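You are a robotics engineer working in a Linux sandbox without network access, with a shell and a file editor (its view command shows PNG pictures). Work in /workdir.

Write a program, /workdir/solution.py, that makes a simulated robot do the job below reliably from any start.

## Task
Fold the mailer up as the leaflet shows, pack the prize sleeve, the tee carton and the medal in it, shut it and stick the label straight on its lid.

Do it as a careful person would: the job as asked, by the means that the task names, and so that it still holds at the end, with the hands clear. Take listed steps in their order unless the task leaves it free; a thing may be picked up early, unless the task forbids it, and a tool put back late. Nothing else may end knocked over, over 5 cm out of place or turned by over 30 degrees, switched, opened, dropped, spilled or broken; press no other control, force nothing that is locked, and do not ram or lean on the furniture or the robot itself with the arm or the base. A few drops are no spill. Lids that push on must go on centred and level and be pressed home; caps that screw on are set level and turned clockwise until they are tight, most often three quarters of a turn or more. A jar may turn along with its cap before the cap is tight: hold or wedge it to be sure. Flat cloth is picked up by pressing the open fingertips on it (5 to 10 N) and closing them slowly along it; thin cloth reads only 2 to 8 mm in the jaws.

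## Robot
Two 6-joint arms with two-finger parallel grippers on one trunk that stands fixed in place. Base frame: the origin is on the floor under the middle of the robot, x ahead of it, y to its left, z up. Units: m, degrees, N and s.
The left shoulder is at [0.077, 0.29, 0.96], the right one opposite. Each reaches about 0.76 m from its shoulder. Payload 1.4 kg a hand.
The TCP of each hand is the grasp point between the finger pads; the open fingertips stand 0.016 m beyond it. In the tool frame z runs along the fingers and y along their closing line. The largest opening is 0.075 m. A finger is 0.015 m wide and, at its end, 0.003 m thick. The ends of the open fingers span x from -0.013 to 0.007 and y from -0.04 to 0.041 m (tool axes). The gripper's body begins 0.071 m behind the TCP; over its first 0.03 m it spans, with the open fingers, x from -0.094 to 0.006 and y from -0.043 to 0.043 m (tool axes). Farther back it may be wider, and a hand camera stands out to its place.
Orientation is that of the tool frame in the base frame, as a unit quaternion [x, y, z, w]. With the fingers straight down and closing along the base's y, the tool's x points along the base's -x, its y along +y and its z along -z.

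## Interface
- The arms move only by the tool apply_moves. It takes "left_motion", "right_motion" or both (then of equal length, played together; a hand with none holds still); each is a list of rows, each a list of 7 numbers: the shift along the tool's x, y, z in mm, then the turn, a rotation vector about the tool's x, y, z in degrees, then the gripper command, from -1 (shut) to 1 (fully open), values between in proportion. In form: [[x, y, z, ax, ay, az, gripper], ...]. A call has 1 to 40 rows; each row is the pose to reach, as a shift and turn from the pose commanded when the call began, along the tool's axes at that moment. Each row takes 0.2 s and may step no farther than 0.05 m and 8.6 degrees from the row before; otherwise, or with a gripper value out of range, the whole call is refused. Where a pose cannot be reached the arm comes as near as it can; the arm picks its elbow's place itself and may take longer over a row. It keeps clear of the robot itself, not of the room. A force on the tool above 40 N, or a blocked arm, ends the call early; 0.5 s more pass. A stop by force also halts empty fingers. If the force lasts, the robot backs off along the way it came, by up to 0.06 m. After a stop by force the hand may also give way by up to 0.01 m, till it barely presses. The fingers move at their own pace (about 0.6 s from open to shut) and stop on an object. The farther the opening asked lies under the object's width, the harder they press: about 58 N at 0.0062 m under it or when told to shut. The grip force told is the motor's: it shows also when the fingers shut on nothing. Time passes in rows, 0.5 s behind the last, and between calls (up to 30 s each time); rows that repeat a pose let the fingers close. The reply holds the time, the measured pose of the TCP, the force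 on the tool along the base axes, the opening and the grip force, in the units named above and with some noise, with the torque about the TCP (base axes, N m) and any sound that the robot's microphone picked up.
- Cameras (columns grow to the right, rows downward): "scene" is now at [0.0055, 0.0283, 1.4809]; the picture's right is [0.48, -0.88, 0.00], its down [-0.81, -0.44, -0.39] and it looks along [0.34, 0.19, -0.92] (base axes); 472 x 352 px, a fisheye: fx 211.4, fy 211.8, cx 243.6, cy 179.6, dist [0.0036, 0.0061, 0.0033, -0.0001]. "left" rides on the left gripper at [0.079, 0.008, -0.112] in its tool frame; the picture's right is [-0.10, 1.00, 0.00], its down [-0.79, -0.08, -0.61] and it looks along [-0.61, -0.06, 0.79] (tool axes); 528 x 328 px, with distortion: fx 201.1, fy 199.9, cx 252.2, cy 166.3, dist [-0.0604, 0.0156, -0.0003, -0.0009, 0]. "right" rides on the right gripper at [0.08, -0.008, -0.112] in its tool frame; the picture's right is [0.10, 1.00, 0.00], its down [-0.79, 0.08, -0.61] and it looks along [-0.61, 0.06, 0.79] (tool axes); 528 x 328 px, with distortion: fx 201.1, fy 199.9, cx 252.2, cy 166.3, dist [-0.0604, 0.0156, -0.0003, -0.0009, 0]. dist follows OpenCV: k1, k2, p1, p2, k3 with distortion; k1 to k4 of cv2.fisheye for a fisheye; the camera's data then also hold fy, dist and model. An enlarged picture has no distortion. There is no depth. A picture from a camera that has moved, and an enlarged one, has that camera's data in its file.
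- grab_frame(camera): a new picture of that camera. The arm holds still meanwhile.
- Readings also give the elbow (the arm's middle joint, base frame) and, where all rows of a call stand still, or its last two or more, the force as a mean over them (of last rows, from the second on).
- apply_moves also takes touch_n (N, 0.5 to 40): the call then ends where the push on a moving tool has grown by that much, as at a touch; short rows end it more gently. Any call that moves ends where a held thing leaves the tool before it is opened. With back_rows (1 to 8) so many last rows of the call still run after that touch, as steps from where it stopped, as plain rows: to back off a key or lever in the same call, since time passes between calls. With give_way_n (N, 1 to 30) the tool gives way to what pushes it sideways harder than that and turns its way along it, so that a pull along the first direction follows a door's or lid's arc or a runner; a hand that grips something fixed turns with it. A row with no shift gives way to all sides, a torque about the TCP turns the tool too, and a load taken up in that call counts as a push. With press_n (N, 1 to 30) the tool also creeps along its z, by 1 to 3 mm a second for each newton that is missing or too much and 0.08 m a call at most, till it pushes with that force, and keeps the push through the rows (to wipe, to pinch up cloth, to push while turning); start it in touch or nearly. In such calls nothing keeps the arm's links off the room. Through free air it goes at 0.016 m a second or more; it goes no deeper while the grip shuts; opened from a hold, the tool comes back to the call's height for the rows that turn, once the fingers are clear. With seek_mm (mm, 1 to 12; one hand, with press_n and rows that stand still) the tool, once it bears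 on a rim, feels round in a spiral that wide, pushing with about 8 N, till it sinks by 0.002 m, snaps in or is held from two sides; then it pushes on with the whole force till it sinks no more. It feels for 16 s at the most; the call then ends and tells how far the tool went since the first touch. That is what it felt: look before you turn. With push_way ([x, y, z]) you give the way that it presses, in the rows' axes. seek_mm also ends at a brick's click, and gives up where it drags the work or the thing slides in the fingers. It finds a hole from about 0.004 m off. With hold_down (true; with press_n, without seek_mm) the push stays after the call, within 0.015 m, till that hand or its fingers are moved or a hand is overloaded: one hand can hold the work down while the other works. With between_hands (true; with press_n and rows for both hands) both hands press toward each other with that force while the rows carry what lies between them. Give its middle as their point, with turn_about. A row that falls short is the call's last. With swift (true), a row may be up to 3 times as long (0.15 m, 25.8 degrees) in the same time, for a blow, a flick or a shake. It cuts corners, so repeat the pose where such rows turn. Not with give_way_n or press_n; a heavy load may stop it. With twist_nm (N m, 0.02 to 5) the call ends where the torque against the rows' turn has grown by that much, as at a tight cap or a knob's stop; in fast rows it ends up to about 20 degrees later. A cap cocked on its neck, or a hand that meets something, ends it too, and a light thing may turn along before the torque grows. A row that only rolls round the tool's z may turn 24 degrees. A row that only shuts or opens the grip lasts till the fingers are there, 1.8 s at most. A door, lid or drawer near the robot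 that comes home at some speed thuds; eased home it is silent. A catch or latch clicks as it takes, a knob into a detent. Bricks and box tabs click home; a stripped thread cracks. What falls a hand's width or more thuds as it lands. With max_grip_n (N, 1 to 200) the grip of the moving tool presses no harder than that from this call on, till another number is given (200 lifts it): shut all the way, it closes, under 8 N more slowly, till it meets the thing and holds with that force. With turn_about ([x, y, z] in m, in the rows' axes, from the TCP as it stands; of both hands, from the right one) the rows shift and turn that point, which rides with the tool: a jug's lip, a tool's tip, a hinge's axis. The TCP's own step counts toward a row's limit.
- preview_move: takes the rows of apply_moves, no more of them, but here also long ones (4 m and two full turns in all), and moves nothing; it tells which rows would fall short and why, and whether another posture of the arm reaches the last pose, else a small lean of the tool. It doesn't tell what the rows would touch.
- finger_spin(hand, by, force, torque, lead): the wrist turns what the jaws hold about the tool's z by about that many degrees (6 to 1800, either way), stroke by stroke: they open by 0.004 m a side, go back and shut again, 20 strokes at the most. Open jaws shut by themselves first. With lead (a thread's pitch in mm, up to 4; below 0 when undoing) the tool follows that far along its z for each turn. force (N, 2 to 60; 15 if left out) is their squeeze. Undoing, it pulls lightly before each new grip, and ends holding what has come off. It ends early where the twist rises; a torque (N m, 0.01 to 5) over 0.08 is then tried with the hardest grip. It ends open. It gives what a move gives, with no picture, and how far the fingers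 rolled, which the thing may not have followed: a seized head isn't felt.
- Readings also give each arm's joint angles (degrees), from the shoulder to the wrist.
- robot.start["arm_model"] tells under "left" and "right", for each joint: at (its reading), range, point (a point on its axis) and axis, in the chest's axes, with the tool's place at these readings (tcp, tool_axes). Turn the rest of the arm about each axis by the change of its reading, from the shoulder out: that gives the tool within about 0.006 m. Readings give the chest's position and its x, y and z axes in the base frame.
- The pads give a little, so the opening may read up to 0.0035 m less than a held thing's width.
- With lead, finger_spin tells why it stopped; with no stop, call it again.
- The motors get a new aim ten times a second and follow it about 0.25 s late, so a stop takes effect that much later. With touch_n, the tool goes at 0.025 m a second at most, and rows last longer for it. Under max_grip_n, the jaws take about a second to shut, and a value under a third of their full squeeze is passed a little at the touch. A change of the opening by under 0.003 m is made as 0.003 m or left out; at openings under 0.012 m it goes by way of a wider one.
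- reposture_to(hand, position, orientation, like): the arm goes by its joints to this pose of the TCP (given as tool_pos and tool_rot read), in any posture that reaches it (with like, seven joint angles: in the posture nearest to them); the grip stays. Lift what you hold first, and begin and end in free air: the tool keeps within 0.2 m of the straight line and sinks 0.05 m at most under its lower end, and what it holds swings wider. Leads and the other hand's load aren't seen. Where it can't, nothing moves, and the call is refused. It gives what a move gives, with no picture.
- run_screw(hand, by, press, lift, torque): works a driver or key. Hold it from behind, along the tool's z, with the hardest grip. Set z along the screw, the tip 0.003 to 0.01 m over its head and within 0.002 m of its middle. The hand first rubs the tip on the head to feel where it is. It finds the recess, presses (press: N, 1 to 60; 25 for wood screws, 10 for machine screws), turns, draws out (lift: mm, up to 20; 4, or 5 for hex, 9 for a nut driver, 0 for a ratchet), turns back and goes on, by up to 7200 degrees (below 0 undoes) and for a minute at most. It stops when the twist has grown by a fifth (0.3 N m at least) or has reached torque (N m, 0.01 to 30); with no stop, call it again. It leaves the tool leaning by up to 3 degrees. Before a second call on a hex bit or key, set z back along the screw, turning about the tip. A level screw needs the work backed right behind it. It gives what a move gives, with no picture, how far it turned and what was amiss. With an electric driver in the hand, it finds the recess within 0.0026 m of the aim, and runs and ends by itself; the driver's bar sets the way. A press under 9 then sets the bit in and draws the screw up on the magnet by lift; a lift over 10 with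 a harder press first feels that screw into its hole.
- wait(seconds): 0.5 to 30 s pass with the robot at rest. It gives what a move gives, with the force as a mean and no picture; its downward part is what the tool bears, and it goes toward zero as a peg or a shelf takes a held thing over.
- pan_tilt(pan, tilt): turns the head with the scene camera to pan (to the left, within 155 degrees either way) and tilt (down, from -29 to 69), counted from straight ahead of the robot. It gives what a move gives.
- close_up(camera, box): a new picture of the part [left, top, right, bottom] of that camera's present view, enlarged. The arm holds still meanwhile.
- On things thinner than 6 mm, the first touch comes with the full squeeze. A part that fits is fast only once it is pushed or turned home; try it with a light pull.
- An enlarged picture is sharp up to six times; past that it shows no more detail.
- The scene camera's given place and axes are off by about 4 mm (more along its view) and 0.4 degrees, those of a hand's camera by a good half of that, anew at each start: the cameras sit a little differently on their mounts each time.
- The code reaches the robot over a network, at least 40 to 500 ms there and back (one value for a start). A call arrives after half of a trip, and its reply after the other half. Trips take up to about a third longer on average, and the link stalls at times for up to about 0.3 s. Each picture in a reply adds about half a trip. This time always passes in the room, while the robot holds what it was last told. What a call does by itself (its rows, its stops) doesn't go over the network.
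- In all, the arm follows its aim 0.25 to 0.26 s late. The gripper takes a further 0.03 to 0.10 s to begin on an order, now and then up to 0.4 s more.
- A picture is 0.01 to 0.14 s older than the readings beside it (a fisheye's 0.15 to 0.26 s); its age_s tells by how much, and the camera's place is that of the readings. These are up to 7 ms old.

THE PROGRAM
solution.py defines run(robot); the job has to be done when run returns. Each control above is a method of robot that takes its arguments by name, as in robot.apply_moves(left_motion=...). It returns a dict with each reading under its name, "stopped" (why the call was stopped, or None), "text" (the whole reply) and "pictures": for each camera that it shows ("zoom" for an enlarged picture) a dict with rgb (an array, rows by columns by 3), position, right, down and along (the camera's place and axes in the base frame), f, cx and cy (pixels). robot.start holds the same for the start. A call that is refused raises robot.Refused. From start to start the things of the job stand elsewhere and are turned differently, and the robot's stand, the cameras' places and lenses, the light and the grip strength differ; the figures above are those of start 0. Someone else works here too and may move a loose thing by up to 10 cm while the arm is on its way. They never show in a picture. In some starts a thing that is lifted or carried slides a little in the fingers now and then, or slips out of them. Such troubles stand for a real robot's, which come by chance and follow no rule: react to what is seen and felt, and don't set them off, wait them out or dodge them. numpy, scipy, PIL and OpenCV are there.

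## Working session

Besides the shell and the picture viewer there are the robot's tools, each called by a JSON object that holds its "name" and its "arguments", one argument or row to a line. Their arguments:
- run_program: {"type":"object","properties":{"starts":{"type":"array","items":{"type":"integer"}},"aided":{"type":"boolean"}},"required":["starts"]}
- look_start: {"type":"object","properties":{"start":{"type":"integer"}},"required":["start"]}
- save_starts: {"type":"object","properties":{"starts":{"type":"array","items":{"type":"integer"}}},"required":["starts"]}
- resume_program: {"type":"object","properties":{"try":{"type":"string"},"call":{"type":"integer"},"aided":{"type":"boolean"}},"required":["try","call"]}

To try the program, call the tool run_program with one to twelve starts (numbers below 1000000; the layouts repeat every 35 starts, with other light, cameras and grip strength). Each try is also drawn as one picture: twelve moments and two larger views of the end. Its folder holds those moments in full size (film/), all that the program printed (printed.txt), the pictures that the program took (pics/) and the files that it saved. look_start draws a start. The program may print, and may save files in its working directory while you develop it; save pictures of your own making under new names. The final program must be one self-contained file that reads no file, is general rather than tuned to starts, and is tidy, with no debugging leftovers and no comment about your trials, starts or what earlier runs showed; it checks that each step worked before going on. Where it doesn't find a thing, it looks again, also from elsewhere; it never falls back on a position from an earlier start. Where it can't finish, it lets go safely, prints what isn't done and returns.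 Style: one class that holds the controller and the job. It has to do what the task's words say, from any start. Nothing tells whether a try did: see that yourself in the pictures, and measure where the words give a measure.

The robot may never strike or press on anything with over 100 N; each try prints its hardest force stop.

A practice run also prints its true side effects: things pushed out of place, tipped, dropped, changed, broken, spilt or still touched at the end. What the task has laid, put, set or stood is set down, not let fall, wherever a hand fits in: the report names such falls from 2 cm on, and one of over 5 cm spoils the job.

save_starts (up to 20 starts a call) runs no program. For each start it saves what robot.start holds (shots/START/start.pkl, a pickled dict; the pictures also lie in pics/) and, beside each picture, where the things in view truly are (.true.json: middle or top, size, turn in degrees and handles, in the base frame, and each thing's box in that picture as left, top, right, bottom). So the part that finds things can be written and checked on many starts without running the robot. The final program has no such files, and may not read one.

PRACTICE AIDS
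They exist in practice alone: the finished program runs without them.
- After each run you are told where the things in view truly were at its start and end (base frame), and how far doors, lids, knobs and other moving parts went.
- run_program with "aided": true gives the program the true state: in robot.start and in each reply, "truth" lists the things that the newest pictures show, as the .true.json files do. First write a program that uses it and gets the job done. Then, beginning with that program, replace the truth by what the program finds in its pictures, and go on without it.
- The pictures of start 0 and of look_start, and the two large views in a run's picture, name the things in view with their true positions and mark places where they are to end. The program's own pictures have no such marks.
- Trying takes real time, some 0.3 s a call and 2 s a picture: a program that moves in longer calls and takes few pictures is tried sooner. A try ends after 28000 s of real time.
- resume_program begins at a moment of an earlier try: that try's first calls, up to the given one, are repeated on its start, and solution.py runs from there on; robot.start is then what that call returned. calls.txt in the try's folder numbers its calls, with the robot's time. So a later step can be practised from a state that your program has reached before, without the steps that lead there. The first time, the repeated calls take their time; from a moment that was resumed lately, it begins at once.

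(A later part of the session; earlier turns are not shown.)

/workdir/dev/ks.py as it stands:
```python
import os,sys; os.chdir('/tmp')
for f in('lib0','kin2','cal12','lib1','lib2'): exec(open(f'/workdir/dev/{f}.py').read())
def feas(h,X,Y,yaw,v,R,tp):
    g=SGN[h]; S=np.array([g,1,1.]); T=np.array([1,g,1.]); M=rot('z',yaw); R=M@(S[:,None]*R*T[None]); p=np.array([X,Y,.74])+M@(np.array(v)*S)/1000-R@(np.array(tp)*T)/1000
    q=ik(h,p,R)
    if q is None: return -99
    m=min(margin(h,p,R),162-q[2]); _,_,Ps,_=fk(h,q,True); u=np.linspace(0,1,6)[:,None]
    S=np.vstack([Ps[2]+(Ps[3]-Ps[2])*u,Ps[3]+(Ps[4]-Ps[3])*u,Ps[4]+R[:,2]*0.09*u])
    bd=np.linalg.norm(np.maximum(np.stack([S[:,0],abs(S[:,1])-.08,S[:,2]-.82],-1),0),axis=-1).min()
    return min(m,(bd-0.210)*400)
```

```bash
cd /workdir; cat dev/lib1.py; cat dev/lib2.py
```

```text
np.set_printoptions(precision=1,suppress=True,linewidth=200)
LOG=open('log.txt','w')
def log(*a): print(*a,file=LOG,flush=True)
SHORT={'front wall':'F','back wall':'B','lid':'L','tuck flap':'T'}
for sd in('left','right'):
    for k,v in {'outer wall':'o','wall top':'t','inner wall':'i','front ear':'fe','back ear':'be','lid wing':'w'}.items(): SHORT[sd+' '+k]=sd[0].upper()+v
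class Dev(Bot):
    def __init__(s,robot):
        super().__init__(robot); s.cam=None
        s.O=np.array([.384,.056,.74]); s.M=rot('z',-91); s.box()
    def box(s):
        m=s.truth.get('mailer')
        if m: s.O=np.array([*m['centre'][:2],.74]); s.M=rot('z',m['yaw'])
    def err(s,h,q): return basis(h,q,['off','sag','base'])[0]@np.array(WCAL[h])
    def toread(s,h,p,R):
        p2,R2=p,R
        for _ in range(2):
            q=ik(h,p2,R2)
            if q is None: log('NO IK',h,p*1000); return p2,R2
            e=s.err(h,q); p2=p-e[:3]; R2=Rot.from_rotvec(-e[3:]).as_matrix()@R
        if margin(h,p2,R2)<1: log('LIMIT',h,ik(h,p2,R2))
        return p2,R2
    def true(s,h):
        p,R=s.read(h); e=s.err(h,joints(s.last,h)); return p+e[:3],Rot.from_rotvec(e[3:]).as_matrix()@R
    def W(s,v): return s.O+s.M@np.array(v,float)/1000
    def mv(s,paths,**k):
        """waypoints (point in mailer mm, R in mailer frame, opening mm, tool point mm)"""
        P={}
        for h,l in paths.items():
            P[h]=[]
            for v,R,w,tp in l:
                R=s.M@R; p=s.W(v)-R@np.array(tp)/1000
                P[h].append((*s.toread(h,p,R),None if w is None else w/37.5-1))
        r=s.move(P,**k)
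        return r
    def tip(s,h,tp):
        p,R=s.true(h); return s.M.T@(p+R@np.array(tp)/1000-s.O)*1000
    def rep(s,tag,h,tp):
        r=s.last; log(f'[{s.n}] {tag}',h,'tip',s.tip(h,tp),'F',s.M.T@np.array(r.get(h+'_mean force',r[h+'_ft_force'])),'w',round(r[h+'_width']*1000,1),'lag',s.M.T@(s.read(h)[0]-s.cmd[h][0])*1000)
    def see(s,tag,v=(0,0,0),half=40,cam='scene'):
        if cam=='scene':
            if s.cam is None: s.cam=s.frame('scene')
            c=s.zoom('scene',s.cam,s.W(v),half)
        else: c=s.frame(cam)
        T={t['name']:t for t in s.last.get('truth',[])}
        cv2.imwrite(f'v_{s.n:03d}_{tag}.png',c['rgb'][:,:,::-1])
        m=T.get('mailer'); 
        log(f'[{s.n}] see {tag}',None if m is None else (s.M.T@(np.array(m['centre'])-s.O)*1000,m['yaw'],m['tilt']),' '.join(f"{SHORT[n[7:]]}={t['now']:.0f}" for n,t in T.items() if n[7:] in SHORT))
def tool(z,x):
    z=np.array(z,float); z/=np.linalg.norm(z); x=np.array(x,float); x-=z*(x@z); x/=np.linalg.norm(x); return np.c_[x,np.cross(z,x),z]
def sd(a): return np.sin(np.radians(a))
def cd(a): return np.cos(np.radians(a))
TIP=(0,0,16)
def holddown(b,h,v,R,f=20):
    b.mv({h:[((v[0],v[1],120),R,0,TIP),((v[0],v[1],12),R,0,TIP)]},hold=2)
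    b.mv({h:[((v[0],v[1],0),R,0,TIP)]},hold=1,step=0.005)
    r=b.call('apply_moves',**{h+'_motion':[[0,0,0,0,0,0,-1]]*8},press_n=f,push_way=list(map(float,b.cmd[h][1].T@[0,0,-1])),hold_down=True); b.rep('press',h,TIP)
UP=np.array([0,0,1.])
def pinch(b,h,E,out,cam,steps,name,xz=0,f=16,cl=12,dz=-36,want=0.5,lev=-2.3):
    E=np.array([*E,0.]); out=np.array([*out,0.]); cam=np.array([*cam,0.])
    Rf=lambda a: tool(out*sd(a)-UP*cd(a),cam)@rot('y',xz)
    sg=1 if Rf(0)[:,1]@out>0 else -1
    A=lambda w:(0,-sg*w/2,16); B=lambda w:(0,sg*w/2,16)
    b.mv({h:[(E+UP*70,Rf(lev),75,B(75)),(E+UP*15,Rf(lev),75,B(75))]},hold=1)
    a0=E-out*75
    b.mv({h:[(a0+UP*dz,Rf(lev),75,A(75))]},hold=2,step=0.012,turn=1,max_grip_n=200)
    for it in range(5):
        r=b.last; F=(b.M.T@np.array(r[h+'_ft_force']))[2]; t=b.M.T@np.array(r[h+'_wrist_torque']); share=0.5-np.cross(out,UP)@t/(0.075*F)
        if abs(share-want)<0.2: break
        lev+=np.clip((want-share)*1.7,-1.5,1.5)
        b.mv({h:[(a0+UP*dz,Rf(lev),75,A(75))]},hold=2,turn=1)
    w=75-cl; a0=a0+out*(75-w)/2; z0=b.tip(h,A(75))[2]
    b.mv({h:[(a0+UP*dz,Rf(lev),w,A(w))]},hold=1,step=0.002)
    line=f'xz {xz} f {f} cl {cl} lev {lev:.1f} F {F:.0f} share {share:.2f} zA {z0:.1f}|'
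    b.grip[h]=-1; b.call('apply_moves',**{h+'_motion':[[0,0,0,0,0,0,-1]]},max_grip_n=f)
    d0=b.tip(h,B(w))[2]-b.tip(h,A(w))[2]
    for a in steps:
        if a: b.mv({h:[(a0+UP*dz,Rf(lev+a),0,A(w))]},turn=2)
        c=b.frame(h); T={t['name']:t for t in b.last['truth']}; wn=b.last[h+'_width']*1000; cv2.imwrite(f'v_{b.n:03d}_p{a}.png',c['rgb'][:,:,::-1])
        line+=f" a{a} {b.tip(h,B(wn))[2]-b.tip(h,A(wn))[2]-d0:.1f}/{[T.get('mailer '+n,{}).get('now') for n in name]} w{wn:.1f} g{b.last[h+'_finger_force']:.0f} F{b.last[h+'_ft_force'][2]:.0f};"
        if wn<40: break
    log(line)
    b.mv({h:[(a0+UP*dz,Rf(lev+a),75,A(75))]},hold=1)
    b.mv({h:[(a0+UP*30-out*25,Rf(a),75,A(75)),(a0+UP*110-out*40,Rf(a/2),75,A(75))]},hold=1); b.see('off',cam=h); b.box()
SGN={'right':1,'left':-1}; OTHER={'right':'left','left':'right'}; KP=np.array([80,80,80,10,10,10.])
def ori(az=0,fwd=0,side=0,yaw=0):
    """own-side orientation: camera azimuth, tip pointing away by fwd, pointing across by side"""
    return rot('z',yaw)@rot('x',fwd)@rot('y',side)@tool((0,0,-1),(cd(az),sd(az),0))
def FP(w): return (0,w/2,16)
def FM(w): return (0,-w/2,16)
def dn(f): return (0,0,-f)
class D2(Dev):
    dz={'left':0,'right':0}
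    def err(s,h,q):
        e=super().err(h,q); e[2]+=s.dz[h]/1000; return e
    def box(s):
        m=s.truth.get('mailer')
        if m: s.O=np.array([*m['centre'][:2],.74]); s.M=rot('z',m['yaw'])
    def aim(s,h,v,R,w,tp,F=None):
        g=SGN[h]; S=np.array([g,1,1.]); T=np.array([1,g,1.]); R=s.M@(S[:,None]*R*T[None]); tp=R@(np.array(tp)*T)/1000
        p,R=s.toread(h,s.W(np.array(v)*S)-tp,R)
        if F is not None and ik(h,p,R) is not None:
            q=ik(h,p,R); _,_,Ps,As=fk(h,q,True); p,R=fk(h,q+np.degrees(np.cross(As,p+tp-Ps)@(s.M@(np.array(F)*S))/KP))
        return p,R,None if w is None else w/37.5-1
    def m(s,h,*l,**k): return s.m2({h:l},**k)
    def m2(s,paths,**k):
        k.setdefault('turn',8.4); return s.move({h:[s.aim(h,*x) for x in l] for h,l in paths.items()},**k)
    def servo(s,h,v,R,w,tp,n=4,tol=1.5,gain=1.0,cap=45,**k):
        """push on until the readings show the tool point at v"""
        p,Rt,g=s.aim(h,v,R,w,tp); qt=ik(h,p,Rt)
        for i in range(n):
            if np.linalg.norm(s.at(h,tp)-v)<tol: break
            pn,Rn=fk(h,ik(h,*s.cmd[h])+gain*(qt-ik(h,*s.read(h))))
            if np.linalg.norm(pn-p)>cap/1000: break
            s.go(h,pn,Rn,step=0.012,**k)
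    def load(s,h,tp=TIP):
        q=ik(h,*s.read(h)); p,R,Ps,As=fk(h,q,True); J=np.cross(As,p+R@(np.array(tp)*[1,SGN[h],1])/1000-Ps); t=KP*np.radians(ik(h,*s.cmd[h])-q); W=1/np.array([4,8,8,1,1,1.])
        return s.M.T@np.linalg.lstsq(J*W[:,None],t*W,rcond=None)[0]*[SGN[h],1,1]
    def at(s,h,tp=TIP): return s.tip(h,np.array(tp)*[1,SGN[h],1])*[SGN[h],1,1]
    def F(s,h): return s.M.T@np.array(s.last[h+'_ft_force'])*[SGN[h],1,1]
    def Tq(s,h): return s.M.T@np.array(s.last[h+'_wrist_torque'])*[1,SGN[h],SGN[h]]
    def w(s,h): return s.last[h+'_width']*1000
    def say(s,tag,h,tp=TIP): log(f'[{s.n}] {tag} {h[0]} at',s.at(h,tp),'F',s.F(h),'load',s.load(h,tp),'w',round(s.w(h),1))
    def ang(s,names,cam='scene',tag=None,v=(0,0,20),half=30):
        if cam=='scene':
            if s.cam is None: s.cam=s.frame('scene')
            c=s.zoom('scene',s.cam,s.W(v),half)
        else: c=s.frame(cam)
        if tag: cv2.imwrite(f'v_{s.n:03d}_{tag}.png',c['rgb'][:,:,::-1])
        T={SHORT.get(t['name'][7:]):t.get('now') for t in s.last.get('truth',[])}
        return ' '.join(f'{n}={T.get(n)}' for n in names.split() if n in T)
    def look(s,tag=None,cam='scene',v=(0,0,20),half=45):
        a=s.ang(' '.join(SHORT.values()),cam,tag,v,half); m=s.truth.get('mailer'); log(f'[{s.n}] look {tag}',a,'| box',s.M.T@(np.array(m['centre'])-s.O)*1000,m['yaw'],m['tilt'])
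    def park(s,*hs):
        P={}
        for h in hs:
            p,R=s.cmd[h]; g=SGN[h]
            P[h]=[(np.r_[p[:2],max(p[2],0.87)],R,None),(np.array([0.28,-0.34*g,0.97]),rot('z',g*35)@DOWN,None)]
        s.move(P,step=0.045,turn=8.4)
    def drag(s,h,v,X,Y,yaw,R=None):
        R=ori(-30,5,10) if R is None else R; v=np.array([*v,2.7])
        s.m(h,(v+UP*60,R,60,TIP),(v+UP*8,R,60,TIP),step=0.04); v[2]=0; s.m(h,(v,R,60,TIP),(v,R,60,TIP,dn(3)),(v,R,60,TIP,dn(9)),step=0.008)
        O0,y0=s.O.copy(),np.degrees(np.arctan2(s.M[1,0],s.M[0,0])); P=[]
        for u in np.linspace(0,1,6)[1:]:
            s.O=O0+(np.array([X,Y,.74])-O0)*u; s.M=rot('z',y0+(yaw-y0)*u); d=s.M.T@(np.array([X,Y,.74])-O0); d*=3.5/(np.linalg.norm(d)+1e-4)
            P.append(s.aim(h,v,R,60,TIP,(d[0]*SGN[h],d[1],-9)))
        s.move({h:P},step=0.012,hold=1); s.m(h,(v+UP*10,R,60,TIP),(v+UP*70,R,60,TIP))
    def hold(s,h,xy,R,f=15,w=0,z=2.7):
        s.m(h,((*xy,70),R,w,TIP),((*xy,z+8),R,w,TIP),step=0.045); s.m(h,((*xy,z-3),R,w,TIP),((*xy,z-3),R,w,TIP,dn(3)),step=0.006); s.m(h,((*xy,z-3),R,w,TIP,dn(f)),step=0.02)
def pinch(b,h,E,out,lean,tops,F=18,sq=11,cl=10,tag=None,names='F B L Lbe Rbe Lw Rw Ri Li Rt Lt Ro Lo Rfe Lfe'):
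    """E: landing point of the outer finger, out: direction from the inner to the outer finger"""
    out=np.array([*out,0.]); ax=np.cross(out,UP); cam=np.array([1.,0,0]) if abs(out[1])>.5 else np.array([0,-1.,0])
    R0=tool(-UP,cam)@rot('y',-lean); R=lambda a:rot(ax,a)@R0; A,B=(FM,FP) if R0[:,1]@out>0 else (FP,FM); lev=-2.0; E=np.array([*E,0.])
    b.m(h,(E+UP*50,R(lev),75,B(75)),(E+UP*10,R(lev),75,B(75)),step=0.045,max_grip_n=200)
    mid=E-out*37.5-UP; b.m(h,(mid,R(lev),75,TIP),(mid,R(lev),75,TIP,dn(3)),step=0.005)
    b.m(h,(mid,R(lev),75,TIP,dn(F)),step=0.015,hold=1)
    w=75-cl; b.m(h,(mid,R(lev),w,TIP,dn(F)),hold=1)
    b.grip[h]=-1; b.call('apply_moves',**{h+'_motion':[[0,0,0,0,0,0,-1]]},max_grip_n=sq)
    w=b.w(h); a0=b.at(h,A(w)); a0[2]=0; w0=w
    for a in tops:
        b.m(h,(a0,R(lev+a),0,A(w),dn(F)),turn=2 if a<15 else 3); w=b.w(h)
        if tag: log(f'[{b.n}]  a',a,b.ang(names,h,f'{tag}{a}'),f'w {w:.1f}',b.at(h,A(w)),b.at(h,B(w)))
        if w<w0-8-a*.3: log('slipped'); break
    return a0,lambda a:R(lev+a),A
def unpinch(b,h,a0,R,A,a):
    b.m(h,(a0,R(a),75,A(75),dn(12)),hold=1); b.m(h,(a0,R(a),75,A(75)),(a0+UP*60,R(a/2),75,A(75)),max_grip_n=200)
def lift(b,h,dz=70):
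    p=b.at(h); R=b.M.T@b.true(h)[1]; g=SGN[h]; R=np.array([g,1,1.])[:,None]*R*np.array([1,g,1.])[None]
    b.m(h,(p,R,None,TIP),(p+UP*dz,R,None,TIP),step=0.03)
X1=np.array([1.,0,0]); Y1=np.array([0,1.,0])
def wallf(s,th):
    """hinge point, radial, inner normal of front (s=-1) or back (s=1) wall"""
    return np.array([0,49.*s,1.4]),np.array([0,s*cd(th),sd(th)]),np.array([0,-s*sd(th),cd(th)])
def wallgrip(th,x,r,lean):
    o,rr,n=wallf(-1,th); return o+X1*x+rr*r,ori(0,90-th,lean)
def eargrip(s,th,ph,e,r,psi,cam):
    o,rr,n=wallf(s,th); ee=X1*cd(ph)+n*sd(ph)
    return o+X1*80+rr*r+ee*e,tool(-(ee*cd(psi)+rr*sd(psi)),cam*(ee*sd(psi)-rr*cd(psi)))
def chain3(a,b,c,r):
    d=lambda t:np.array([cd(t),0,sd(t)]); return np.array([83.3,0,1.4])+57*d(a)+6.9*d(a+b)+r*d(a+b+c)
def seq(a,b,st): 
    a,b=np.array(a,float),np.array(b,float); n=int(np.max(np.abs(b-a))/st)+1; return [a+(b-a)*(i+1)/n for i in range(n)]
def carry(b,h,v,R,X,Y,yaw,f=1):
    O0,y0=b.O.copy(),np.degrees(np.arctan2(b.M[1,0],b.M[0,0])); P=[]
    for u in np.linspace(0,1,6)[1:]:
        b.O=O0+(np.array([X,Y,.74])-O0)*u; b.M=rot('z',y0+(yaw-y0)*u); P.append(b.aim(h,v,R,0,TIP,dn(f)))
    b.move({h:P},step=0.012,turn=4,hold=2)
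def goto(b,h,v,R,w,tp,**k):
    """joint-space move"""
    p,Rt,g=b.aim(h,v,R,w,tp); q0,q1=ik(h,*b.cmd[h]),ik(h,p,Rt); n=int(np.abs(q1-q0).max()/12)+1
    b.move({h:[(*fk(h,q0+(q1-q0)*(i+1)/n),g) for i in range(n)]},step=0.048,turn=8.4,**k)
def slide(b,X,Y,yaw,f=5):
    y0=np.degrees(np.arctan2(b.M[1,0],b.M[0,0])); d=(yaw-y0+180)%360-180; C0=b.W((0,15,0)); C1=np.array([X,Y,.74])+rot('z',yaw)@[0,.015,0]; O,M=b.O,b.M
    b.O=np.array([0,0,.74]); b.M=rot('z',-90); loc=lambda p:b.M.T@(p-b.O)*1000
    def pt(h,u): return loc(C0+(C1-C0)*u+rot('z',d*(u-.5))@[0,-.1*SGN[h],0])*[SGN[h],1,1]
    R=lambda h,u:rot('z',d*(u-.5)*SGN[h])@ori(-50,10,15); H=('left','right')
    b.m2({h:[(pt(h,0)+UP*90,R(h,0),0,TIP),(pt(h,0)+UP*10,R(h,0),0,TIP)] for h in H},step=0.04)
    b.m2({h:[(pt(h,0),R(h,0),0,TIP),(pt(h,0),R(h,0),0,TIP,dn(f))] for h in H},step=0.006,hold=1)
    off={h:b.at(h)-pt(h,0) for h in H}; U=np.linspace(0,1,9)
    unit=lambda v:v/(np.linalg.norm(v)+3)
    b.m2({h:[(pt(h,u)+off[h]*[1,1,0],R(h,u),0,TIP,unit(pt(h,u+.1)-pt(h,u))*.7*f+dn(f)) for u in U] for h in H},step=0.012,hold=2)
    for h in H: b.say('slid',h); log('   want',pt(h,1)+off[h])
    b.m2({h:[(b.at(h)*[1,1,0],R(h,1),0,TIP,dn(f)),(b.at(h)*[1,1,0],R(h,1),0,TIP),(b.at(h)+UP*90,R(h,1),0,TIP)] for h in H},step=0.03)
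    b.O,b.M=O,M
def setf(b,x,y,yaw): b.O=np.array([x,y,.74]); b.M=rot('z',yaw)
def shift(b,h,name,X,Y,yaw,z):
    """item frame: long axis along y"""
    t=b.truth[name]; x,y=t['centre'][:2]; rad=np.degrees(np.arctan2(y+.3*SGN[h],x-.06)); a=(t['yaw']-rad+90)%180-90+rad-90; O,M=b.O,b.M
    R=ori(-90,28,0); setf(b,x,y,a); goto(b,h,(0,-20,90),R,70,TIP); b.m(h,((0,0,z),R,70,TIP),hold=1); b.m(h,((0,0,z),R,0,TIP),hold=5,max_grip_n=10); b.say('item',h)
    b.m(h,((0,0,z+30),R,0,TIP)); setf(b,X,Y,yaw); b.m(h,((0,0,z+30),R,0,TIP),((0,0,z+5),R,0,TIP)); b.m(h,((0,0,z),R,0,TIP,dn(1)),hold=2,step=0.004)
    b.m(h,((0,0,z),R,70,TIP),hold=2); b.m(h,((0,0,100),R,70,TIP),max_grip_n=200); b.O,b.M=O,M
def wing(th,ph,e,r,psi,cam,L=0):
    o,rr,n=wallf(1,th); o=o+rr*57.3; _,rr,n=wallf(1,th+L); ee=X1*cd(ph)+n*sd(ph)
    return o+X1*72+rr*r+ee*e,tool(-(ee*cd(psi)+rr*sd(psi)),cam*(ee*sd(psi)-rr*cd(psi)))
def resync(b,h): b.call('wait',seconds=0.5); b.cmd[h]=b.read(h)
def two(xi,zi,xo,zo,f=(0,0),fwd=28,y=-4):
    w=np.hypot(xo-xi,zo-zi); return (xi,y,zi),rot('y',np.degrees(np.arctan2(zi-zo,xo-xi)))@ori(-90,fwd,0),w,FP(w),(f[0],0,f[1])
def behind(a,t,c,ln,w,f,fwd=28,y=-4):
    T=a+t+c; n=np.array([-sd(T),0,cd(T)]); off=np.interp(T,[120,200],[5,1.5])
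    return chain3(a,t,c,33)-n*off+Y1*y,rot('y',ln)@ori(-90,fwd,0),w,FP(w),n*f
K1=[(20,1,17,45,52,0),(35,1,17,45,52,0),(60,5,20,35,52,1.3),(88,10,25,28,52,1.8),(90,30,35,28,50,2.8)]
K2=[(45,66,85.5,44,-1,-3.2),(47,49,85,33,-2.5,-3.2),(51,39,85,28,-3.5,-2.6),(63,23,85,18,-4,-2),(70,15,85,13,-4,-2)]
def swing(b,h,G,a0,a1,up,dwell=6,tag=None):
    """G(ph) -> point, R"""
    v,R=G(a0[0]); R=G(a0[1])[1]; goto(b,h,v-R[:,2]*up+UP*50,R,36,TIP); b.m(h,(v-R[:,2]*up,R,36,TIP),(v,R,36,TIP),hold=1); b.m(h,(*G(a0[1]),0,TIP),hold=2,max_grip_n=200); b.say('grip',h)
    b.m(h,*[(*G(a),0,TIP,dn(1)) for a in seq(a0[1],a1,8)],hold=2); b.look(tag,h); b.call('wait',seconds=dwell)
    v,R=G(88); b.m(h,*[(*G(a),0,TIP) for a in seq(a1,88,8)],(v,R,20,TIP),(v,R,20,TIP),(v-R[:,2]*30+UP*25,R,20,TIP),(v-R[:,2]*50+UP*80,R,20,TIP)); b.look(None,h)
def takefront(b,h,th=86):
    v,R=wallgrip(th,44,36,30); goto(b,h,v-R[:,2]*30+UP*50,R,40,TIP); b.m(h,(v-R[:,2]*30,R,40,TIP),(v,R,40,TIP),(v,R,40,TIP),(v,R,0,TIP),hold=2,max_grip_n=200); b.say('front',h); return v,R
def dropfront(b,h,v,R):
    b.m(h,(v,R,0,TIP),(v,R,30,TIP),(v,R,30,TIP),(v-R[:,2]*40+UP*30,R,30,TIP)); b.park(h)
def side(b,h,X,Y,tag=None):
    o=OTHER[h]; v,Rv=takefront(b,o); carry(b,o,v,Rv,X,Y,-90,0); b.m(o,(v,Rv,0,TIP,dn(12)),hold=1); b.look(); b.box()
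    goto(b,h,(180,-22,110),ori(-90,20,0),75,TIP)
    for tops in((3,10,20,28),(4,14,24,30)):
        a0,Rp,A=pinch(b,h,(206,-22),(1,0),20,tops,F=18,sq=13,cl=8)
        unpinch(b,h,a0,Rp,A,tops[-1]); b.look(None,h); b.box()
    R=lambda t:rot('y',90-t)@ori(-90,15,0); B=FM(40)
    b.m(h,((225,-15,60),R(45),40,B),((215,-15,12),R(35),40,B)); b.m(h,((208,-15,3),R(35),40,B),((180,-15,3),R(35),40,B),step=0.007,hold=1)
    b.m(h,(chain3(0,8,27,33)-Y1*15,R(35),0,TIP),step=0.008,hold=2); b.say('grip',h)
    if not 0.1<b.w(h)<5: return
    K=[(0,8,27),(30,15,30),(60,15,25),(78,12,18)]
    b.m(h,*[(chain3(*k,33)-Y1*15,R(k.sum()),0,TIP) for k0,k1 in zip(K,K[1:]) for k in seq(k0,k1,6)],hold=2); b.look(None,h)
    k=(38,6,18); b.m(h,*[(chain3(*k,33)-Y1*15,R(k.sum()),0,TIP) for k in seq(K[-1],k,6)])
    b.m(h,(chain3(*k,33)-Y1*15,R(62),40,TIP),(chain3(*k,33)-Y1*15,R(62),40,TIP),(chain3(*k,90)-Y1*15,R(62),40,TIP)); b.look(None,h)
    v0,R0,w,tp,_=behind(*K1[0]); b.m(h,(v0+[45,0,60],R0,w,tp),(v0+[35,0,10],R0,w,tp),(v0,R0,w,tp),hold=1)
    for k0,k1 in zip(K1,K1[1:]):
        b.m(h,*[behind(*k) for k in seq(k0,k1,8)],hold=1); b.look(tag and f'a{sum(k1[:3])}',h)
    K=[K2[0],*K2]
    for k0,k1 in zip(K,K[1:]):
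        b.m(h,*[two(*k[:4],k[4:]) for k in seq(k0,k1,4)],hold=2,step=0.01,turn=3); b.say('roll',h,FP(b.w(h))); b.look(tag and f'b{k1[1]}',h)
    R=lambda ln:rot('y',ln)@ori(-90,28,0)
    b.m(h,((79,-4,14),R(0),0,TIP,dn(4)),hold=5,max_grip_n=22); b.say('shut',h); b.look(tag and 'shut',h)
    dropfront(b,o,v,Rv)
    for be in (7,14,21,28):
        L=50; w=(9+45*sd(be))/cd(be); C=np.array([85,-4-L*sd(28),58.]); 
        b.m(h,(C,R(-be),0,(0,-w/2,16-L),dn(8)),turn=2,hold=3); b.say('lean',h,FP(b.w(h))); b.look(tag and f'l{be}',h)
    b.m(h,(C,R(-be),55,(0,-w/2,16-L)),hold=2); b.m(h,((70,-20,100),R(0),55,TIP),max_grip_n=200); b.look(None,h); b.park(h); b.look('sc'); b.box()
def onwall(t,c,r,drop,fx,fz,fwd=28):
    T=90+t+c; p=chain3(90,t,c,r)+1.4*np.array([sd(T),0,-cd(T)]); return two(p[0],p[2],85,p[2]-drop,(fx,fz),fwd)
def roll(b,h,tag=None):
    def beh(a,t,c,r,ln,w,f):
        T=a+t+c; n=np.array([-sd(T),0,cd(T)]); return chain3(a,t,c,r)-n*np.interp(T,[120,200],[5,1.5])-Y1*4,rot('y',ln)@ori(-90,28,0),w,FP(w),n*f
    K=[(20,1,15,33,45,52,0),(35,1,15,33,45,52,0),(60,3,16,28,35,48,1.3),(88,8,20,20,28,40,2.2),(90,35,25,17,28,34,5)]
    v0,R0,w,tp,_=beh(*K[0]); b.m(h,(v0+[45,0,60],R0,w,tp),(v0+[35,0,10],R0,w,tp),(v0,R0,w,tp),hold=1)
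    b.m(h,*[beh(*k) for k0,k1 in zip(K,K[1:]) for k in seq(k0,k1,8)],hold=1); b.say('up',h,FP(b.w(h))); b.look(tag and 'up',h)
    K=[(35,25,17,20,-3,-3),(65,28,17,16,-2.5,-7),(100,30,17,11,-3.5,-7),(92,45,30,10,-4,-4),(88,70,34,6,-4,-3),(88,84,36,2,-3,-3)]
    for k0,k1 in zip(K,K[1:]):
        b.m(h,*[onwall(*k) for k in seq(k0,k1,6)],hold=3,step=0.01,turn=3); log('want',onwall(*k1)[0]); b.say('roll',h,FP(b.w(h))); b.look(tag and f'b{k1[0]+k1[1]}',h)
    b.m(h,((80,-4,22),ori(-90,28,0),0,TIP,dn(4)),hold=5,max_grip_n=25); b.say('shut',h); b.look(tag and 'shut',h)
```

```bash
cd /workdir; cat dev/kin2.py dev/cal12.py; for f in e32 e33 e34 e35 e36; do echo "# $f"; cat dev/$f.py; done; cat dev/model.py; cat dev/dry.py
```

```text
QMIN=np.array([-148,-88,2,-88,2,-118.]); QMAX=np.array([173,118,175,88,178,118.])
def chain(h):
    s=1 if h=='left' else -1
    P=np.array([[.06,.3*s,.96],[.08,.3*s,.96],[.08,.3*s,1.224],[.325,.3*s,1.284],[.399,.3*s,1.284],[.399,.3*s,1.284]])
    A=np.array([[0,0,-s],[0,1,0],[0,1,0],[0,1,0],[0,0,s],[-s,0,0.]])
    return P,A,np.array([.5653,.3*s,1.24]),np.array([[0,0,1.],[0,1,0],[-1,0,0]])
Q0=np.array([0,0,90,0,90,0.])
def fk(h,q,full=False):
    P,A,t,T=chain(h); R=np.eye(3); o=np.zeros(3); Ps=[];As=[]
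    for i in range(6):
        Ps.append(R@P[i]+o); As.append(R@A[i])
        Ri=Rot.from_rotvec(A[i]*np.radians(q[i]-Q0[i])).as_matrix()
        o=o+R@(P[i]-Ri@P[i]); R=R@Ri
    if full: return R@t+o,R@T,np.array(Ps),np.array(As)
    return R@t+o,R@T
def ik(h,p,R):
    s=1 if h=='left' else -1
    W=np.asarray(p)-0.044*R[:,0]-0.1663*R[:,2]-[.06,.3*s,.96]
    a=np.arctan2(W[1],W[0]); Rz=rot('z',np.degrees(a)); L=Rz.T@R; z=L[:,2]
    yaw=np.arcsin(np.clip(z[1],-1,1)); pitch=np.arctan2(-z[2],z[0])
    u=np.hypot(W[0],W[1])-0.02-0.074*np.cos(pitch); v=W[2]+0.074*np.sin(pitch)
    l1,l2=0.264,np.hypot(.245,.06); d=np.hypot(u,v); c=(d*d-l1*l1-l2*l2)/(2*l1*l2)
    if abs(c)>1: return None
    e=np.arccos(c); q2=np.arctan2(u,v)-np.arctan2(l2*np.sin(e),l1+l2*np.cos(e)); q4=e+np.arctan2(.06,.245)
    q5=pitch-q2-(q4-np.pi/2)
    M=(rot('y',np.degrees(pitch))@rot('z',np.degrees(yaw))).T@L
    roll=np.arctan2(M[2,1],M[1,1])
    q=np.degrees([-s*a,q2,q4,q5,np.pi/2+s*yaw,-s*roll]); q[3]=(q[3]+180)%360-180
    return q
def margin(h,p,R):
    q=ik(h,p,R)
    if q is None: return -99
    m=np.minimum(q-QMIN,QMAX-q); m[2]=min(m[2],(q[2]-20))
    return m.min()
def joints(r,h):
    q=r[h+'_joint angles']; return np.array([q[0],q[1],*q[3:]])
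def gtorque(h,q):
    p,R,Ps,As=fk(h,q,True)
    com=[None,(Ps[1]+Ps[2])/2,(Ps[2]+Ps[3])/2,(Ps[3]+Ps[4])/2,Ps[4]+R[:,2]*0.01,Ps[4]+R[:,2]*0.07]; m=[0,1.2,0.9,0.45,0.4,0.7]
    t=np.zeros(6)
    for i in range(6):
        for j in range(max(i,1),6): t[i]+=As[i]@np.cross(com[j]-Ps[i],[0,0,-9.81*m[j]])
    return t
def basis(h,q,names):
    p,R,Ps,As=fk(h,q,True); J=np.vstack([np.cross(As,p-Ps).T,As.T]); cols=[];pri=[]
    if 'off' in names:
        cols+=list(J.T); pri+=[np.radians(2)]*6
    if 'sag' in names:
        t=gtorque(h,q)
        for i,sg in zip((1,2,3,4),(.001,.002,.02,.02)): cols.append(J[:,i]*t[i]); pri.append(sg)
    if 'play' in names:
        t=gtorque(h,q)
        for i in (3,4): cols.append(J[:,i]*np.tanh(t[i]/0.05)); pri.append(0.005)
    if 'base' in names:
        for a in np.eye(3): cols.append(np.r_[a,0,0,0]); pri.append(.003)
        for a in np.eye(3)[:2]: cols.append(np.r_[np.cross(a,p-Ps[1]),a]); pri.append(.005)
    if 'len' in names:
        for i in (1,2): d=Ps[i+1]-Ps[i]; cols.append(np.r_[d/np.linalg.norm(d),0,0,0]); pri.append(.002)
    if 'gain' in names:
        for i in range(6): cols.append(J[:,i]*np.radians(q[i]-[30,40,80,50,80,0][i])); pri.append(.01)
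    if 'cam' in names:
        cp=p+R@[.08,0,-.112]
        for a in R.T: cols.append(np.r_[a,0,0,0]); pri.append(.003)
        for a in R.T: cols.append(np.r_[np.cross(a,p-cp),a]); pri.append(.005)
    return np.array(cols).T,np.array(pri)
WCAL={'left': [0.01134133806787936, 0.01076245052563916, -0.007935061008142813, -0.021468285724781266, 0.012410802683368872, 0.01908278670516701, -5.351554908353691e-05, 0.0024117804218543202, 0.0004128598138133607, 0.010737683652652577, -0.0017182363103674279, 0.0032809403456624305, -0.0020916734212379317, -0.006200102409983441, -0.0065969335388803545], 'right': [-0.02225533236565147, -0.01318823912588013, -0.002605963891810048, 0.002102257757205479, -0.04693547569382868, -0.020698257731085447, 0.0013330909927283894, 0.002397015615513514, 0.011599141194399247, 0.020345425849677523, -0.002979156575106571, 0.0013310076505784981, -0.0037887923631813574, -0.0014137366113667962, -0.020006121204754767]}
# e32
def run(robot):
    b=D2(robot); h,o='left','right'; b.dz={'left':0,'right':-3}
    b.call('pan_tilt',pan=0,tilt=60); b.park(h,'right'); b.look(); 
    shift(b,h,'tee carton',.40,.47,-65,6); shift(b,h,'prize sleeve',.53,.44,-70,20); b.park(h); b.look(); b.box()
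    for i in range(1):
        slide(b,0.43,0.06,-34); b.look('slide',h); b.box(); log(b.O)
    b.park('right')
    goto(b,h,(40,-80,80),ori(0,0,15),75,TIP)
    for tops in((3,10,18,23),(4,12,18,24),(4,14,22,28),(4,14,22,30)):
        a0,Rp,A=pinch(b,h,(35,-111),(0,-1),15,tops,F=20,sq=15,cl=8)
        unpinch(b,h,a0,Rp,A,tops[-1]); b.look(None,h); b.box()
    ln=22; R=lambda th:ori(0,90-th,ln); B=FP(40); x=-32
    arc=lambda a,r:(x,-49-r*cd(a),1.4+r*sd(a))
    b.m(h,((x,-125,60),R(45),40,B),((x,-118,12),R(34),40,B)); b.m(h,((x,-112,4),R(34),40,B),((x,-82,4),R(34),40,B),step=0.007,hold=1); b.say('under',h,B); log(b.ang('F',h,'under'))
    b.m(h,(arc(34,32),R(34),0,TIP),step=0.008,hold=2); b.say('grip',h); b.look('grip',h)
    if not 0.1<b.w(h)<5: return
    def rotate(a0,a1,r,f=5):
        b.m(h,*[(arc(a,r),R(a),0,TIP,dn(f)) for a in seq(a0,a1,6)],hold=2)
        b.say(f'rot{a1}',h); log('   Tq',b.Tq(h)*100,b.ang('F B',h,f'r{a1}'))
    rotate(34,45,32,3); rotate(45,65,32,4); rotate(65,100,32,6); rotate(100,148,32,7); rotate(148,120,32,5); rotate(120,85,32,2)
    b.m(h,(arc(85,32),R(85),30,TIP),(arc(85,90),R(85),30,TIP)); b.look('rest',h); b.look('end')
# e33
def run(robot):
    b=D2(robot); h,o='left','right'; b.dz={'left':0,'right':-3}; b.look(); b.box()
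    G=lambda th:wallgrip(th,-32,32,22)
    b.m(h,(G(76)[0]+UP*50,G(76)[1],36,TIP),(*G(76),36,TIP),(*G(76),36,TIP),(*G(76),0,TIP),hold=2,max_grip_n=200)
    b.m(h,*[(*G(a),0,TIP,dn(6)) for a in seq(76,150,7)],hold=2); log(b.ang('F',h)); b.call('wait',seconds=20); log(b.ang('F',h))
    b.m(h,*[(*G(a),0,TIP,dn(2)) for a in seq(150,85,7)],(*G(85),30,TIP),(*G(85),30,TIP),(G(85)[0]+UP*70,G(85)[1],30,TIP)); b.look('rest',h); b.box()
    goto(b,h,(95,72,110),ori(-90,10,0),75,TIP)
    for tops in((3,10,20,30),(4,14,26,36)):
        a0,Rp,A=pinch(b,h,(129,72),(1,0),10,tops,F=15,sq=9,cl=8,tag='p',names='Lbe B')
        unpinch(b,h,a0,Rp,A,tops[-1]); b.look(None,h); b.box()
    E=lambda th,ph,psi,e=27,r=27:eargrip(1,th,ph,e,r,psi,1); R=E(0,40,8)[1]; B=FM(36)
    b.m(h,((140,74,60),R,36,B),((134,74,12),R,36,B)); b.m(h,((130,74,4),R,36,B),((108,74,4),R,36,B),step=0.007,hold=1); b.say('under',h,B); b.look('under',h)
    b.m(h,(*E(0,40,8,24,25),0,TIP),step=0.008,hold=2); b.say('grip',h); b.look('grip',h)
    if not 0.1<b.w(h)<5: return
    b.m(h,*[(*E(0,a,8,24,25),0,TIP,dn(3)) for a in seq(40,110,7)],hold=2); b.say('ear',h); b.look('ear',h); b.call('wait',seconds=8)
    b.m(h,*[(*E(0,a,8,24,25),0,TIP,dn(1)) for a in seq(110,65,7)],(*E(0,65,8,24,25),16,TIP),hold=1); b.look('rest',h); b.box()
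    E2=lambda th,ph:E(th,ph,38,30,29)
    b.m(h,(*E2(0,65),16,TIP),(*E2(0,65),16,TIP),(*E2(0,65),0,TIP),hold=2); b.say('grip',h); b.look('grip2',h)
    if not 0.1<b.w(h)<5: return
    b.m(h,*[(*E2(a,65),0,TIP,dn(4)) for a in seq(0,60,7)],hold=2); b.say('wall',h); b.look('w60',h)
    b.m(h,*[(*E2(a,65),0,TIP,dn(1)) for a in seq(60,35,7)]); carry(b,h,*E2(35,65),.42,.06,-70,0); b.look('c1',h)
    b.m(h,*[(*E2(a,65),0,TIP,dn(3)) for a in seq(35,50,7)]); carry(b,h,*E2(50,65),.41,.05,-100,1); b.look('c2',h)
    for k0,k1 in(((50,65),(85,25)),((85,25),(105,0)),((105,0),(146,0))):
        b.m(h,*[(*E2(*k),0,TIP,dn(6)) for k in seq(k0,k1,6)],hold=2); b.say('wall',h); b.look(f'w{k1[0]}',h)
    b.look('sc'); b.call('wait',seconds=20)
    b.m(h,*[(*E2(a,0),0,TIP,dn(2)) for a in seq(146,83,7)]); carry(b,h,*E2(83,0),.41,.05,-90,0); b.look('c3',h); b.look('sc')
# e34
def run(robot):
    b=D2(robot); h,o='left','right'; b.dz={'left':0,'right':-3}; b.look(); b.box()
    p=b.at(h); R=b.true(h)[1]; b.go(h,None,None,-.3,hold=2); b.go(h,b.cmd[h][0]-R[:,2]*.04+UP*.02); b.go(h,b.cmd[h][0]+UP*.05,hold=2); resync(b,h); b.look('free'); b.box()
    for h,o in(('left','right'),('right','left')):
        if h=='right':
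            v,R=takefront(b,o); carry(b,o,v,R,.41,.06,-76,0); dropfront(b,o,v,R); b.look(); b.box()
        goto(b,o,(135,0,110),ori(0,0,30),50,TIP); b.hold(o,(135,0),ori(0,0,30),12,w=50)
        swing(b,h,lambda ph:eargrip(1,np.interp(ph,[0,60],[83,76]),ph,30,30,38,1),(3,5),138,35,8,'be')
        swing(b,h,lambda ph:eargrip(-1,86,ph,29,33,100,-1),(-3,5),145,35,4,'fe')
        b.park(h); lift(b,o); b.park(o); b.look('ears'); b.box()
# e35
def run(robot):
    b=D2(robot); b.dz={'left':0,'right':-3}; b.look(); b.box()
    side(b,'left',.41,.02,1); side(b,'right',.41,.08)
# e36
def run(robot):
    b=D2(robot); b.dz={'left':0,'right':-3}; h,o='left','right'
    setf(b,.41,.02,-90); v,Rv=wallgrip(86,44,36,30); b.cmd[o]=b.aim(o,v,Rv,0,TIP,dn(12))[:2]; b.grip[o]=-1; b.look(); b.box()
    roll(b,h,1)
    b.m(h,((86,-4,24),ori(-90,28,0),70,FM(70)),hold=2); b.look('open',h); b.m(h,((100,-24,100),ori(-90,28,0),70,FM(70)),max_grip_n=200); b.look('sc')
exec(open('/workdir/dev/ks.py').read())
EAR=[(80,52),(88,54.5),(124,55.5),(124,88),(99.5,102.5),(80,104)]
PAN={ # parent, hinge axis, hinge place, polygon (right half)
 'O':(None,None,0,[(-83.3,-49),(83.3,-49),(83.3,49),(-83.3,49)]),
 'F':('O','y',-49,[(-80,-49),(80,-49),(80,-106),(-80,-106)]),
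 'B':('O','y',49,[(-80,49),(80,49),(80,106.3),(-80,106.3)]),
 'L':('B','y',106.3,[(-72,106.3),(72,106.3),(72,200.6),(-72,200.6)]),
 'T':('L','y',200.6,[(-66.5,200.6),(66.5,200.6),(66.5,228),(59.5,245),(43,251.5),(-43,251.5),(-59.5,245),(-66.5,228)])}
for n,s in(('R',1),('L',-1)):
    mm=lambda P:[(x*s,y) for x,y in P]
    PAN[n+'fe']=('F','x',80*s,mm([(x,-y) for x,y in EAR])); PAN[n+'be']=('B','x',80*s,mm(EAR))
    PAN[n+'w']=('L','x',72*s,mm([(72,108),(90,115),(103,126),(119,148),(119,177),(72,194)]))
    PAN[n+'o']=('O','x',83.3*s,mm([(83.3,-50.3),(140.3,-50.3),(140.3,50.3),(83.3,50.3)]))
    PAN[n+'t']=(n+'o','x',140.3*s,mm([(140.3,-46.3),(147.2,-46.3),(147.2,46.3),(140.3,46.3)]))
    PAN[n+'i']=(n+'t','x',147.2*s,mm([(147.2,-46.3),(201,-43.3),(201,43.3),(147.2,46.3)]))
def frames(A):
    T={}
    for n,(p,ax,c,_) in PAN.items():
        if p is None: T[n]=(np.eye(3),np.array([0,0,1.35])); continue
        a=A.get(n,0)*np.sign(c); R=rot('x',a) if ax=='y' else rot('y',-a); o=np.array([0,c,0.]) if ax=='y' else np.array([c,0,0.])
        T[n]=(T[p][0]@R,T[p][1]+T[p][0]@(o-R@o))
    return T
def fill(P,st=3):
    P=np.array(P,np.float32); G=np.stack(np.meshgrid(np.arange(P[:,0].min(),P[:,0].max(),st),np.arange(P[:,1].min(),P[:,1].max(),st)),-1).reshape(-1,2)
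    G=G[[cv2.pointPolygonTest(P,(float(a),float(b)),False)>=0 for a,b in G]]
    E=np.vstack([np.linspace(a,b,int(np.linalg.norm(b-a)/st)+2) for a,b in zip(P,np.roll(P,1,0))]); G=np.vstack([G,E]); return np.c_[G,np.zeros(len(G))]
PTS={n:fill(v[3]) for n,v in PAN.items()}
def boxd(P,lo,hi):
    d=np.maximum(np.array(lo)-P,P-np.array(hi)); return np.linalg.norm(np.maximum(d,0),axis=1)+np.minimum(d.max(1),0)
def handd(P,w):
    """distance of tool-frame points (own-side) to the parts of the hand"""
    x,y,z=P.T; L=16-z; ay=abs(y)-w/2; th=np.interp(L,[0,26,60],[3,8,25])
    d=np.stack([-L,L-87,x-7,(-13-.7*L-x)*.82,-ay,(ay-th)*.93],1); f=np.linalg.norm(np.maximum(d,0),axis=1)+np.minimum(d.max(1),0)
    body=np.minimum(boxd(P,(-94,-43,-101),(6,43,-71)),np.maximum(np.hypot(x+44,y)-36,np.maximum(z+101,-260-z)))
    cam=np.minimum(boxd(P,(65,-24,-135),(102,10,-100)),boxd(P,(0,-12,-135),(70,12,-118)))
    return dict(f=f,body=body,cam=cam)
def handpts(w):
    P=[(x,s*(w/2+t),16-L) for s in(1,-1) for L,T in((0,3),(26,8),(60,25),(87,25)) for t in(0,T) for x in(7,-13-.7*L)]
    P+=[(x,y,z) for x in(-94,6) for y in(-43,43) for z in(-71,-101)]+[(x,y,z) for x in(65,102) for y in(-24,10) for z in(-135,-100)]
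    P+=[(-44+36*cd(a),36*sd(a),z) for a in range(0,360,45) for z in(-101,-200)]
    return np.array(P,float)
def clear(A,v,R,w,tp,skip=()):
    p=np.array(v,float)-R@np.array(tp,float); T=frames(A); out=[((handpts(w)@R.T+p)[:,2].min(),'table')]
    for n in PAN:
        P=(PTS[n]@T[n][0].T+T[n][1]-p)@R
        for k,d in handd(P,w).items():
            if not(k=='f' and n in skip): out.append((d.min()-1.35,k+'-'+n))
    out.sort(); return out
def best(h,poses,Xs=(.34,.38,.42,.46),Ys=(0.03,),yaws=(-135,-120,-105,-90,-75,-60,-45)):
    for Y in Ys:
      for X in Xs: print(f'  {h} X{X} Y{Y}',' '.join(f'{y}:{min(feas(h,X,Y,y,v,R,tp) for v,R,w,tp in poses):4.0f}' for y in yaws))
def show(tag,A,pose,skip=()): print(tag,' '.join(f'{n}:{d:.0f}' for d,n in clear(A,*pose,skip=skip)[:3]))
def world(h,X,Y,yaw,v,R,w,tp):
    g=SGN[h]; S=np.array([g,1,1.]); T=np.array([1,g,1.]); M=rot('z',yaw); R=M@(S[:,None]*R*T[None])
    return np.array([X,Y,.74])*1000+M@(np.array(v)*S)-R@(np.array(tp)*T),R
def armdist(B,pl,pr):
    D={}
    for h,po in(('left',pl),('right',pr)):
        p,R=world(h,*B,*po); q=ik(h,p/1000,R)
        if q is None: return -99
        Ps=fk(h,q,True)[2]*1000; u=np.linspace(0,1,8)[:,None]; T=np.array([1,SGN[h],1])
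        H=handpts(po[2]); H=np.vstack([H,(H+np.roll(H,1,0))/2])
        D[h]=(p,R,T,po[2],(H*T)@R.T+p,np.vstack([Ps[2]+(Ps[3]-Ps[2])*u,Ps[3]+(Ps[4]-Ps[3])*u]))
    d=np.linalg.norm(D['left'][5][:,None]-D['right'][5][None],axis=-1).min()-85
    for a,c in(('left','right'),('right','left')):
        p,R,T,w=D[a][:4]; d=min(d,*(x.min() for x in handd((D[c][4]-p)@R*T,w).values()),*(x.min()-42 for x in handd((D[c][5]-p)@R*T,w).values()))
    return d
# dry run of solution.py against a stub robot: reports joint margins and refusals
import os,sys,pickle,numpy as np
from scipy.spatial.transform import Rotation as Rot
src=open('/workdir/solution.py').read(); st=pickle.load(open(f'/workdir/shots/{sys.argv[1] if len(sys.argv)>1 else 12}/start.pkl','rb'))
os.chdir('/tmp'); G={}; exec(src,G)
class R:
    class Refused(Exception): pass
    def __init__(s): s.start=st; s.s=dict(st); s.s['truth']=[dict(name='mailer',centre=[*map(float,sys.argv[2:4]),.741],yaw=float(sys.argv[4]),tilt=0)] if len(sys.argv)>2 else []; s.s['truth']+=[t for f in __import__('glob').glob(f'/workdir/shots/{sys.argv[1]}/pics/*.true.json') for t in __import__('json').load(open(f))['things'] if not t['name'].startswith('mailer')]; s.start=s.s; s.s['text']=''; s.s['stopped']=None; s.n=0; s.t=0
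    def apply_moves(s,**k):
        s.n+=1; s.s=dict(s.s); worst=[]
        for h in('left','right'):
            rows=k.get(h+'_motion')
            if not rows: continue
            p=np.array(s.s[h+'_tool_pos']); R0=Rot.from_quat(s.s[h+'_tool_rot']); m=99; bd=9
            for r in rows:
                p1=p+R0.apply(r[:3])/1000; R1=R0*Rot.from_rotvec(np.radians(r[3:6])); mm=G['margin'](h,p1,R1.as_matrix()); q=G['ik'](h,p1,R1.as_matrix())
                if q is not None: mm=min(mm,162-q[2])
                if q is not None:
                    _,_,Ps,_=G['fk'](h,q,True); u=np.linspace(0,1,6)[:,None]; S=np.vstack([Ps[2]+(Ps[3]-Ps[2])*u,Ps[3]+(Ps[4]-Ps[3])*u,Ps[4]+R1.as_matrix()[:,2]*0.09*u])
                    bd=min(bd,np.linalg.norm(np.maximum(np.stack([S[:,0],abs(S[:,1])-.08,S[:,2]-.82],-1),0),axis=-1).min())
                if mm<m: m,qq=mm,q
            if bd<0.21: print('call',s.n,h,'body',round(bd,3))
            if m<6: print('call',s.n,h,'margin',round(m,1),qq)
            s.s[h+'_tool_pos']=list(p1); s.s[h+'_tool_rot']=list(R1.as_quat()); s.s[h+"_width"]=max((r[6]+1)*0.0375,0.001)
            if q is not None: s.s[h+'_joint angles']=[q[0],q[1],0,*q[2:]]
            s.s[h+'_ft_force']=[0,0,17.]; s.s[h+'_wrist_torque']=[0,0,0.]; n=len(rows)
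        s.t+=n*0.2+0.7
        return s.s
    def other(s,**k):
        s.n+=1; s.t+=0.4; r=dict(s.s); r['pictures']={**st['pictures'],'zoom':st['pictures']['scene']}; return r
    def __getattr__(s,n): return s.other
_b=G['D2'].box
def _box(s):
    if not hasattr(s,'_1'): _b(s); s._1=1
G['D2'].box=_box
r=R(); G['run'](r); print('calls',r.n,'time',round(r.t))
```

{"name": "resume_program", "arguments": {
  "try": "049_start12",
  "call": 268,
  "aided": true
}}

```text
start 12: the program ran to its end; ended at 536 s after 22 calls; force stops 0; side effects: pz box front is still touched; picture: runs/050_start12/film.png
truly, at the start (base frame, m): mailer middle [0.384, 0.056, 0.741], turned -91.0 degrees; prize sleeve middle [0.609, 0.286, 0.761], turned -170.0 degrees; mailer inside top [0.388, 0.056, 0.743], turned -91.0 degrees; tee carton middle [0.455, 0.383, 0.749], turned 111.0 degrees; medal middle [0.355, -0.209, 0.749], turned -172.0 degrees; label middle [0.602, -0.17, 0.804], turned -97.0 degrees; mailer right front ear middle [0.307, -0.044, 0.741], turned to -0.0 degrees (shut 90.0, open 0.0); mailer right outer wall middle [0.383, -0.056, 0.741], turned to -0.0 degrees (shut 90.0, open 0.0); mailer right wall top middle [0.383, -0.088, 0.741], turned to -0.0 degrees (shut 90.0, open 0.0); mailer front wall middle [0.307, 0.057, 0.741], turned to 0.0 degrees (shut 90.0, open 0.0); mailer right inner wall middle [0.382, -0.119, 0.741], turned to -0.0 degrees (shut 90.0, open 0.0); mailer right back ear middle [0.459, -0.046, 0.741], turned to 0.0 degrees (shut 90.0, open 0.0); mailer left front ear middle [0.309, 0.158, 0.741], turned to -0.0 degrees (shut 90.0, open 0.0); mailer back wall middle [0.462, 0.055, 0.741], turned to -0.0 degrees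 (shut 90.0, open 0.0); mailer left outer wall middle [0.385, 0.168, 0.741], turned to -0.0 degrees (shut 90.0, open 0.0); mailer right lid wing middle [0.537, -0.038, 0.741], turned to 0.0 degrees (shut 90.0, open 0.0)
truly, at the end (base frame, m): mailer middle [0.417, 0.024, 0.741], turned -89.0 degrees; prize sleeve middle [0.525, 0.44, 0.761], turned -160.0 degrees; mailer inside top [0.421, 0.024, 0.743], turned -89.0 degrees; tee carton middle [0.443, 0.406, 0.749], turned 116.0 degrees; medal middle [0.355, -0.209, 0.749], turned -172.0 degrees; label middle [0.602, -0.17, 0.804], turned -97.0 degrees; mailer right front ear middle [0.387, -0.058, 0.77], turned to 84.1 degrees (shut 90.0, open 0.0); mailer front wall middle [0.365, 0.024, 0.77], turned to 84.7 degrees (shut 90.0, open 0.0); mailer left inner wall middle [0.416, 0.118, 0.806], turned to 62.8 degrees (shut 90.0, open 0.0); mailer left front ear middle [0.386, 0.106, 0.77], turned to 83.2 degrees (shut 90.0, open 0.0); mailer left wall top middle [0.416, 0.143, 0.79], turned to 37.5 degrees (shut 90.0, open 0.0); mailer right outer wall middle [0.418, -0.088, 0.742], turned to 0.7 degrees (shut 90.0, open 0.0); mailer right back ear middle [0.453, -0.059, 0.773], turned to 81.2 degrees (shut 90.0, open 0.0); mailer left outer wall middle [0.416, 0.125, 0.764], turned to 51.9 degrees (shut 90.0, open 0.0); mailer left back ear middle [0.451, 0.107, 0.773], turned to 81.7 degrees (shut 90.0, open 0.0); mailer right wall top middle [0.418, -0.12, 0.742], turned to 0.1 degrees (shut 90.0, open 0.0)
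truly, parts that move: mailer right front ear turns from 90 (shut) to 0 (open) degrees: -0 at the start, -0 to 84.1 on the way, 84.1 at the end; mailer right outer wall turns from 90 (shut) to 0 (open) degrees: -0 at the start, -0 to 0.8 on the way, 0.7 at the end; mailer right wall top turns from 90 (shut) to 0 (open) degrees: -0 at the start, -0 to 0.1 on the way, 0.1 at the end; mailer front wall turns from 90 (shut) to 0 (open) degrees: 0 at the start, 0 to 85.9 on the way, 84.7 at the end; mailer right inner wall turns from 90 (shut) to 0 (open) degrees: -0 at the start, -0 to 0.1 on the way, 0.1 at the end; mailer right back ear turns from 90 (shut) to 0 (open) degrees: 0 at the start, 0 to 81.2 on the way, 81.2 at the end; mailer left front ear turns from 90 (shut) to 0 (open) degrees: -0 at the start, -0 to 101.3 on the way, 83.2 at the end; mailer back wall turns from 90 (shut) to 0 (open) degrees: -0 at the start, -0 to 76.4 on the way, 76.4 at the end
```

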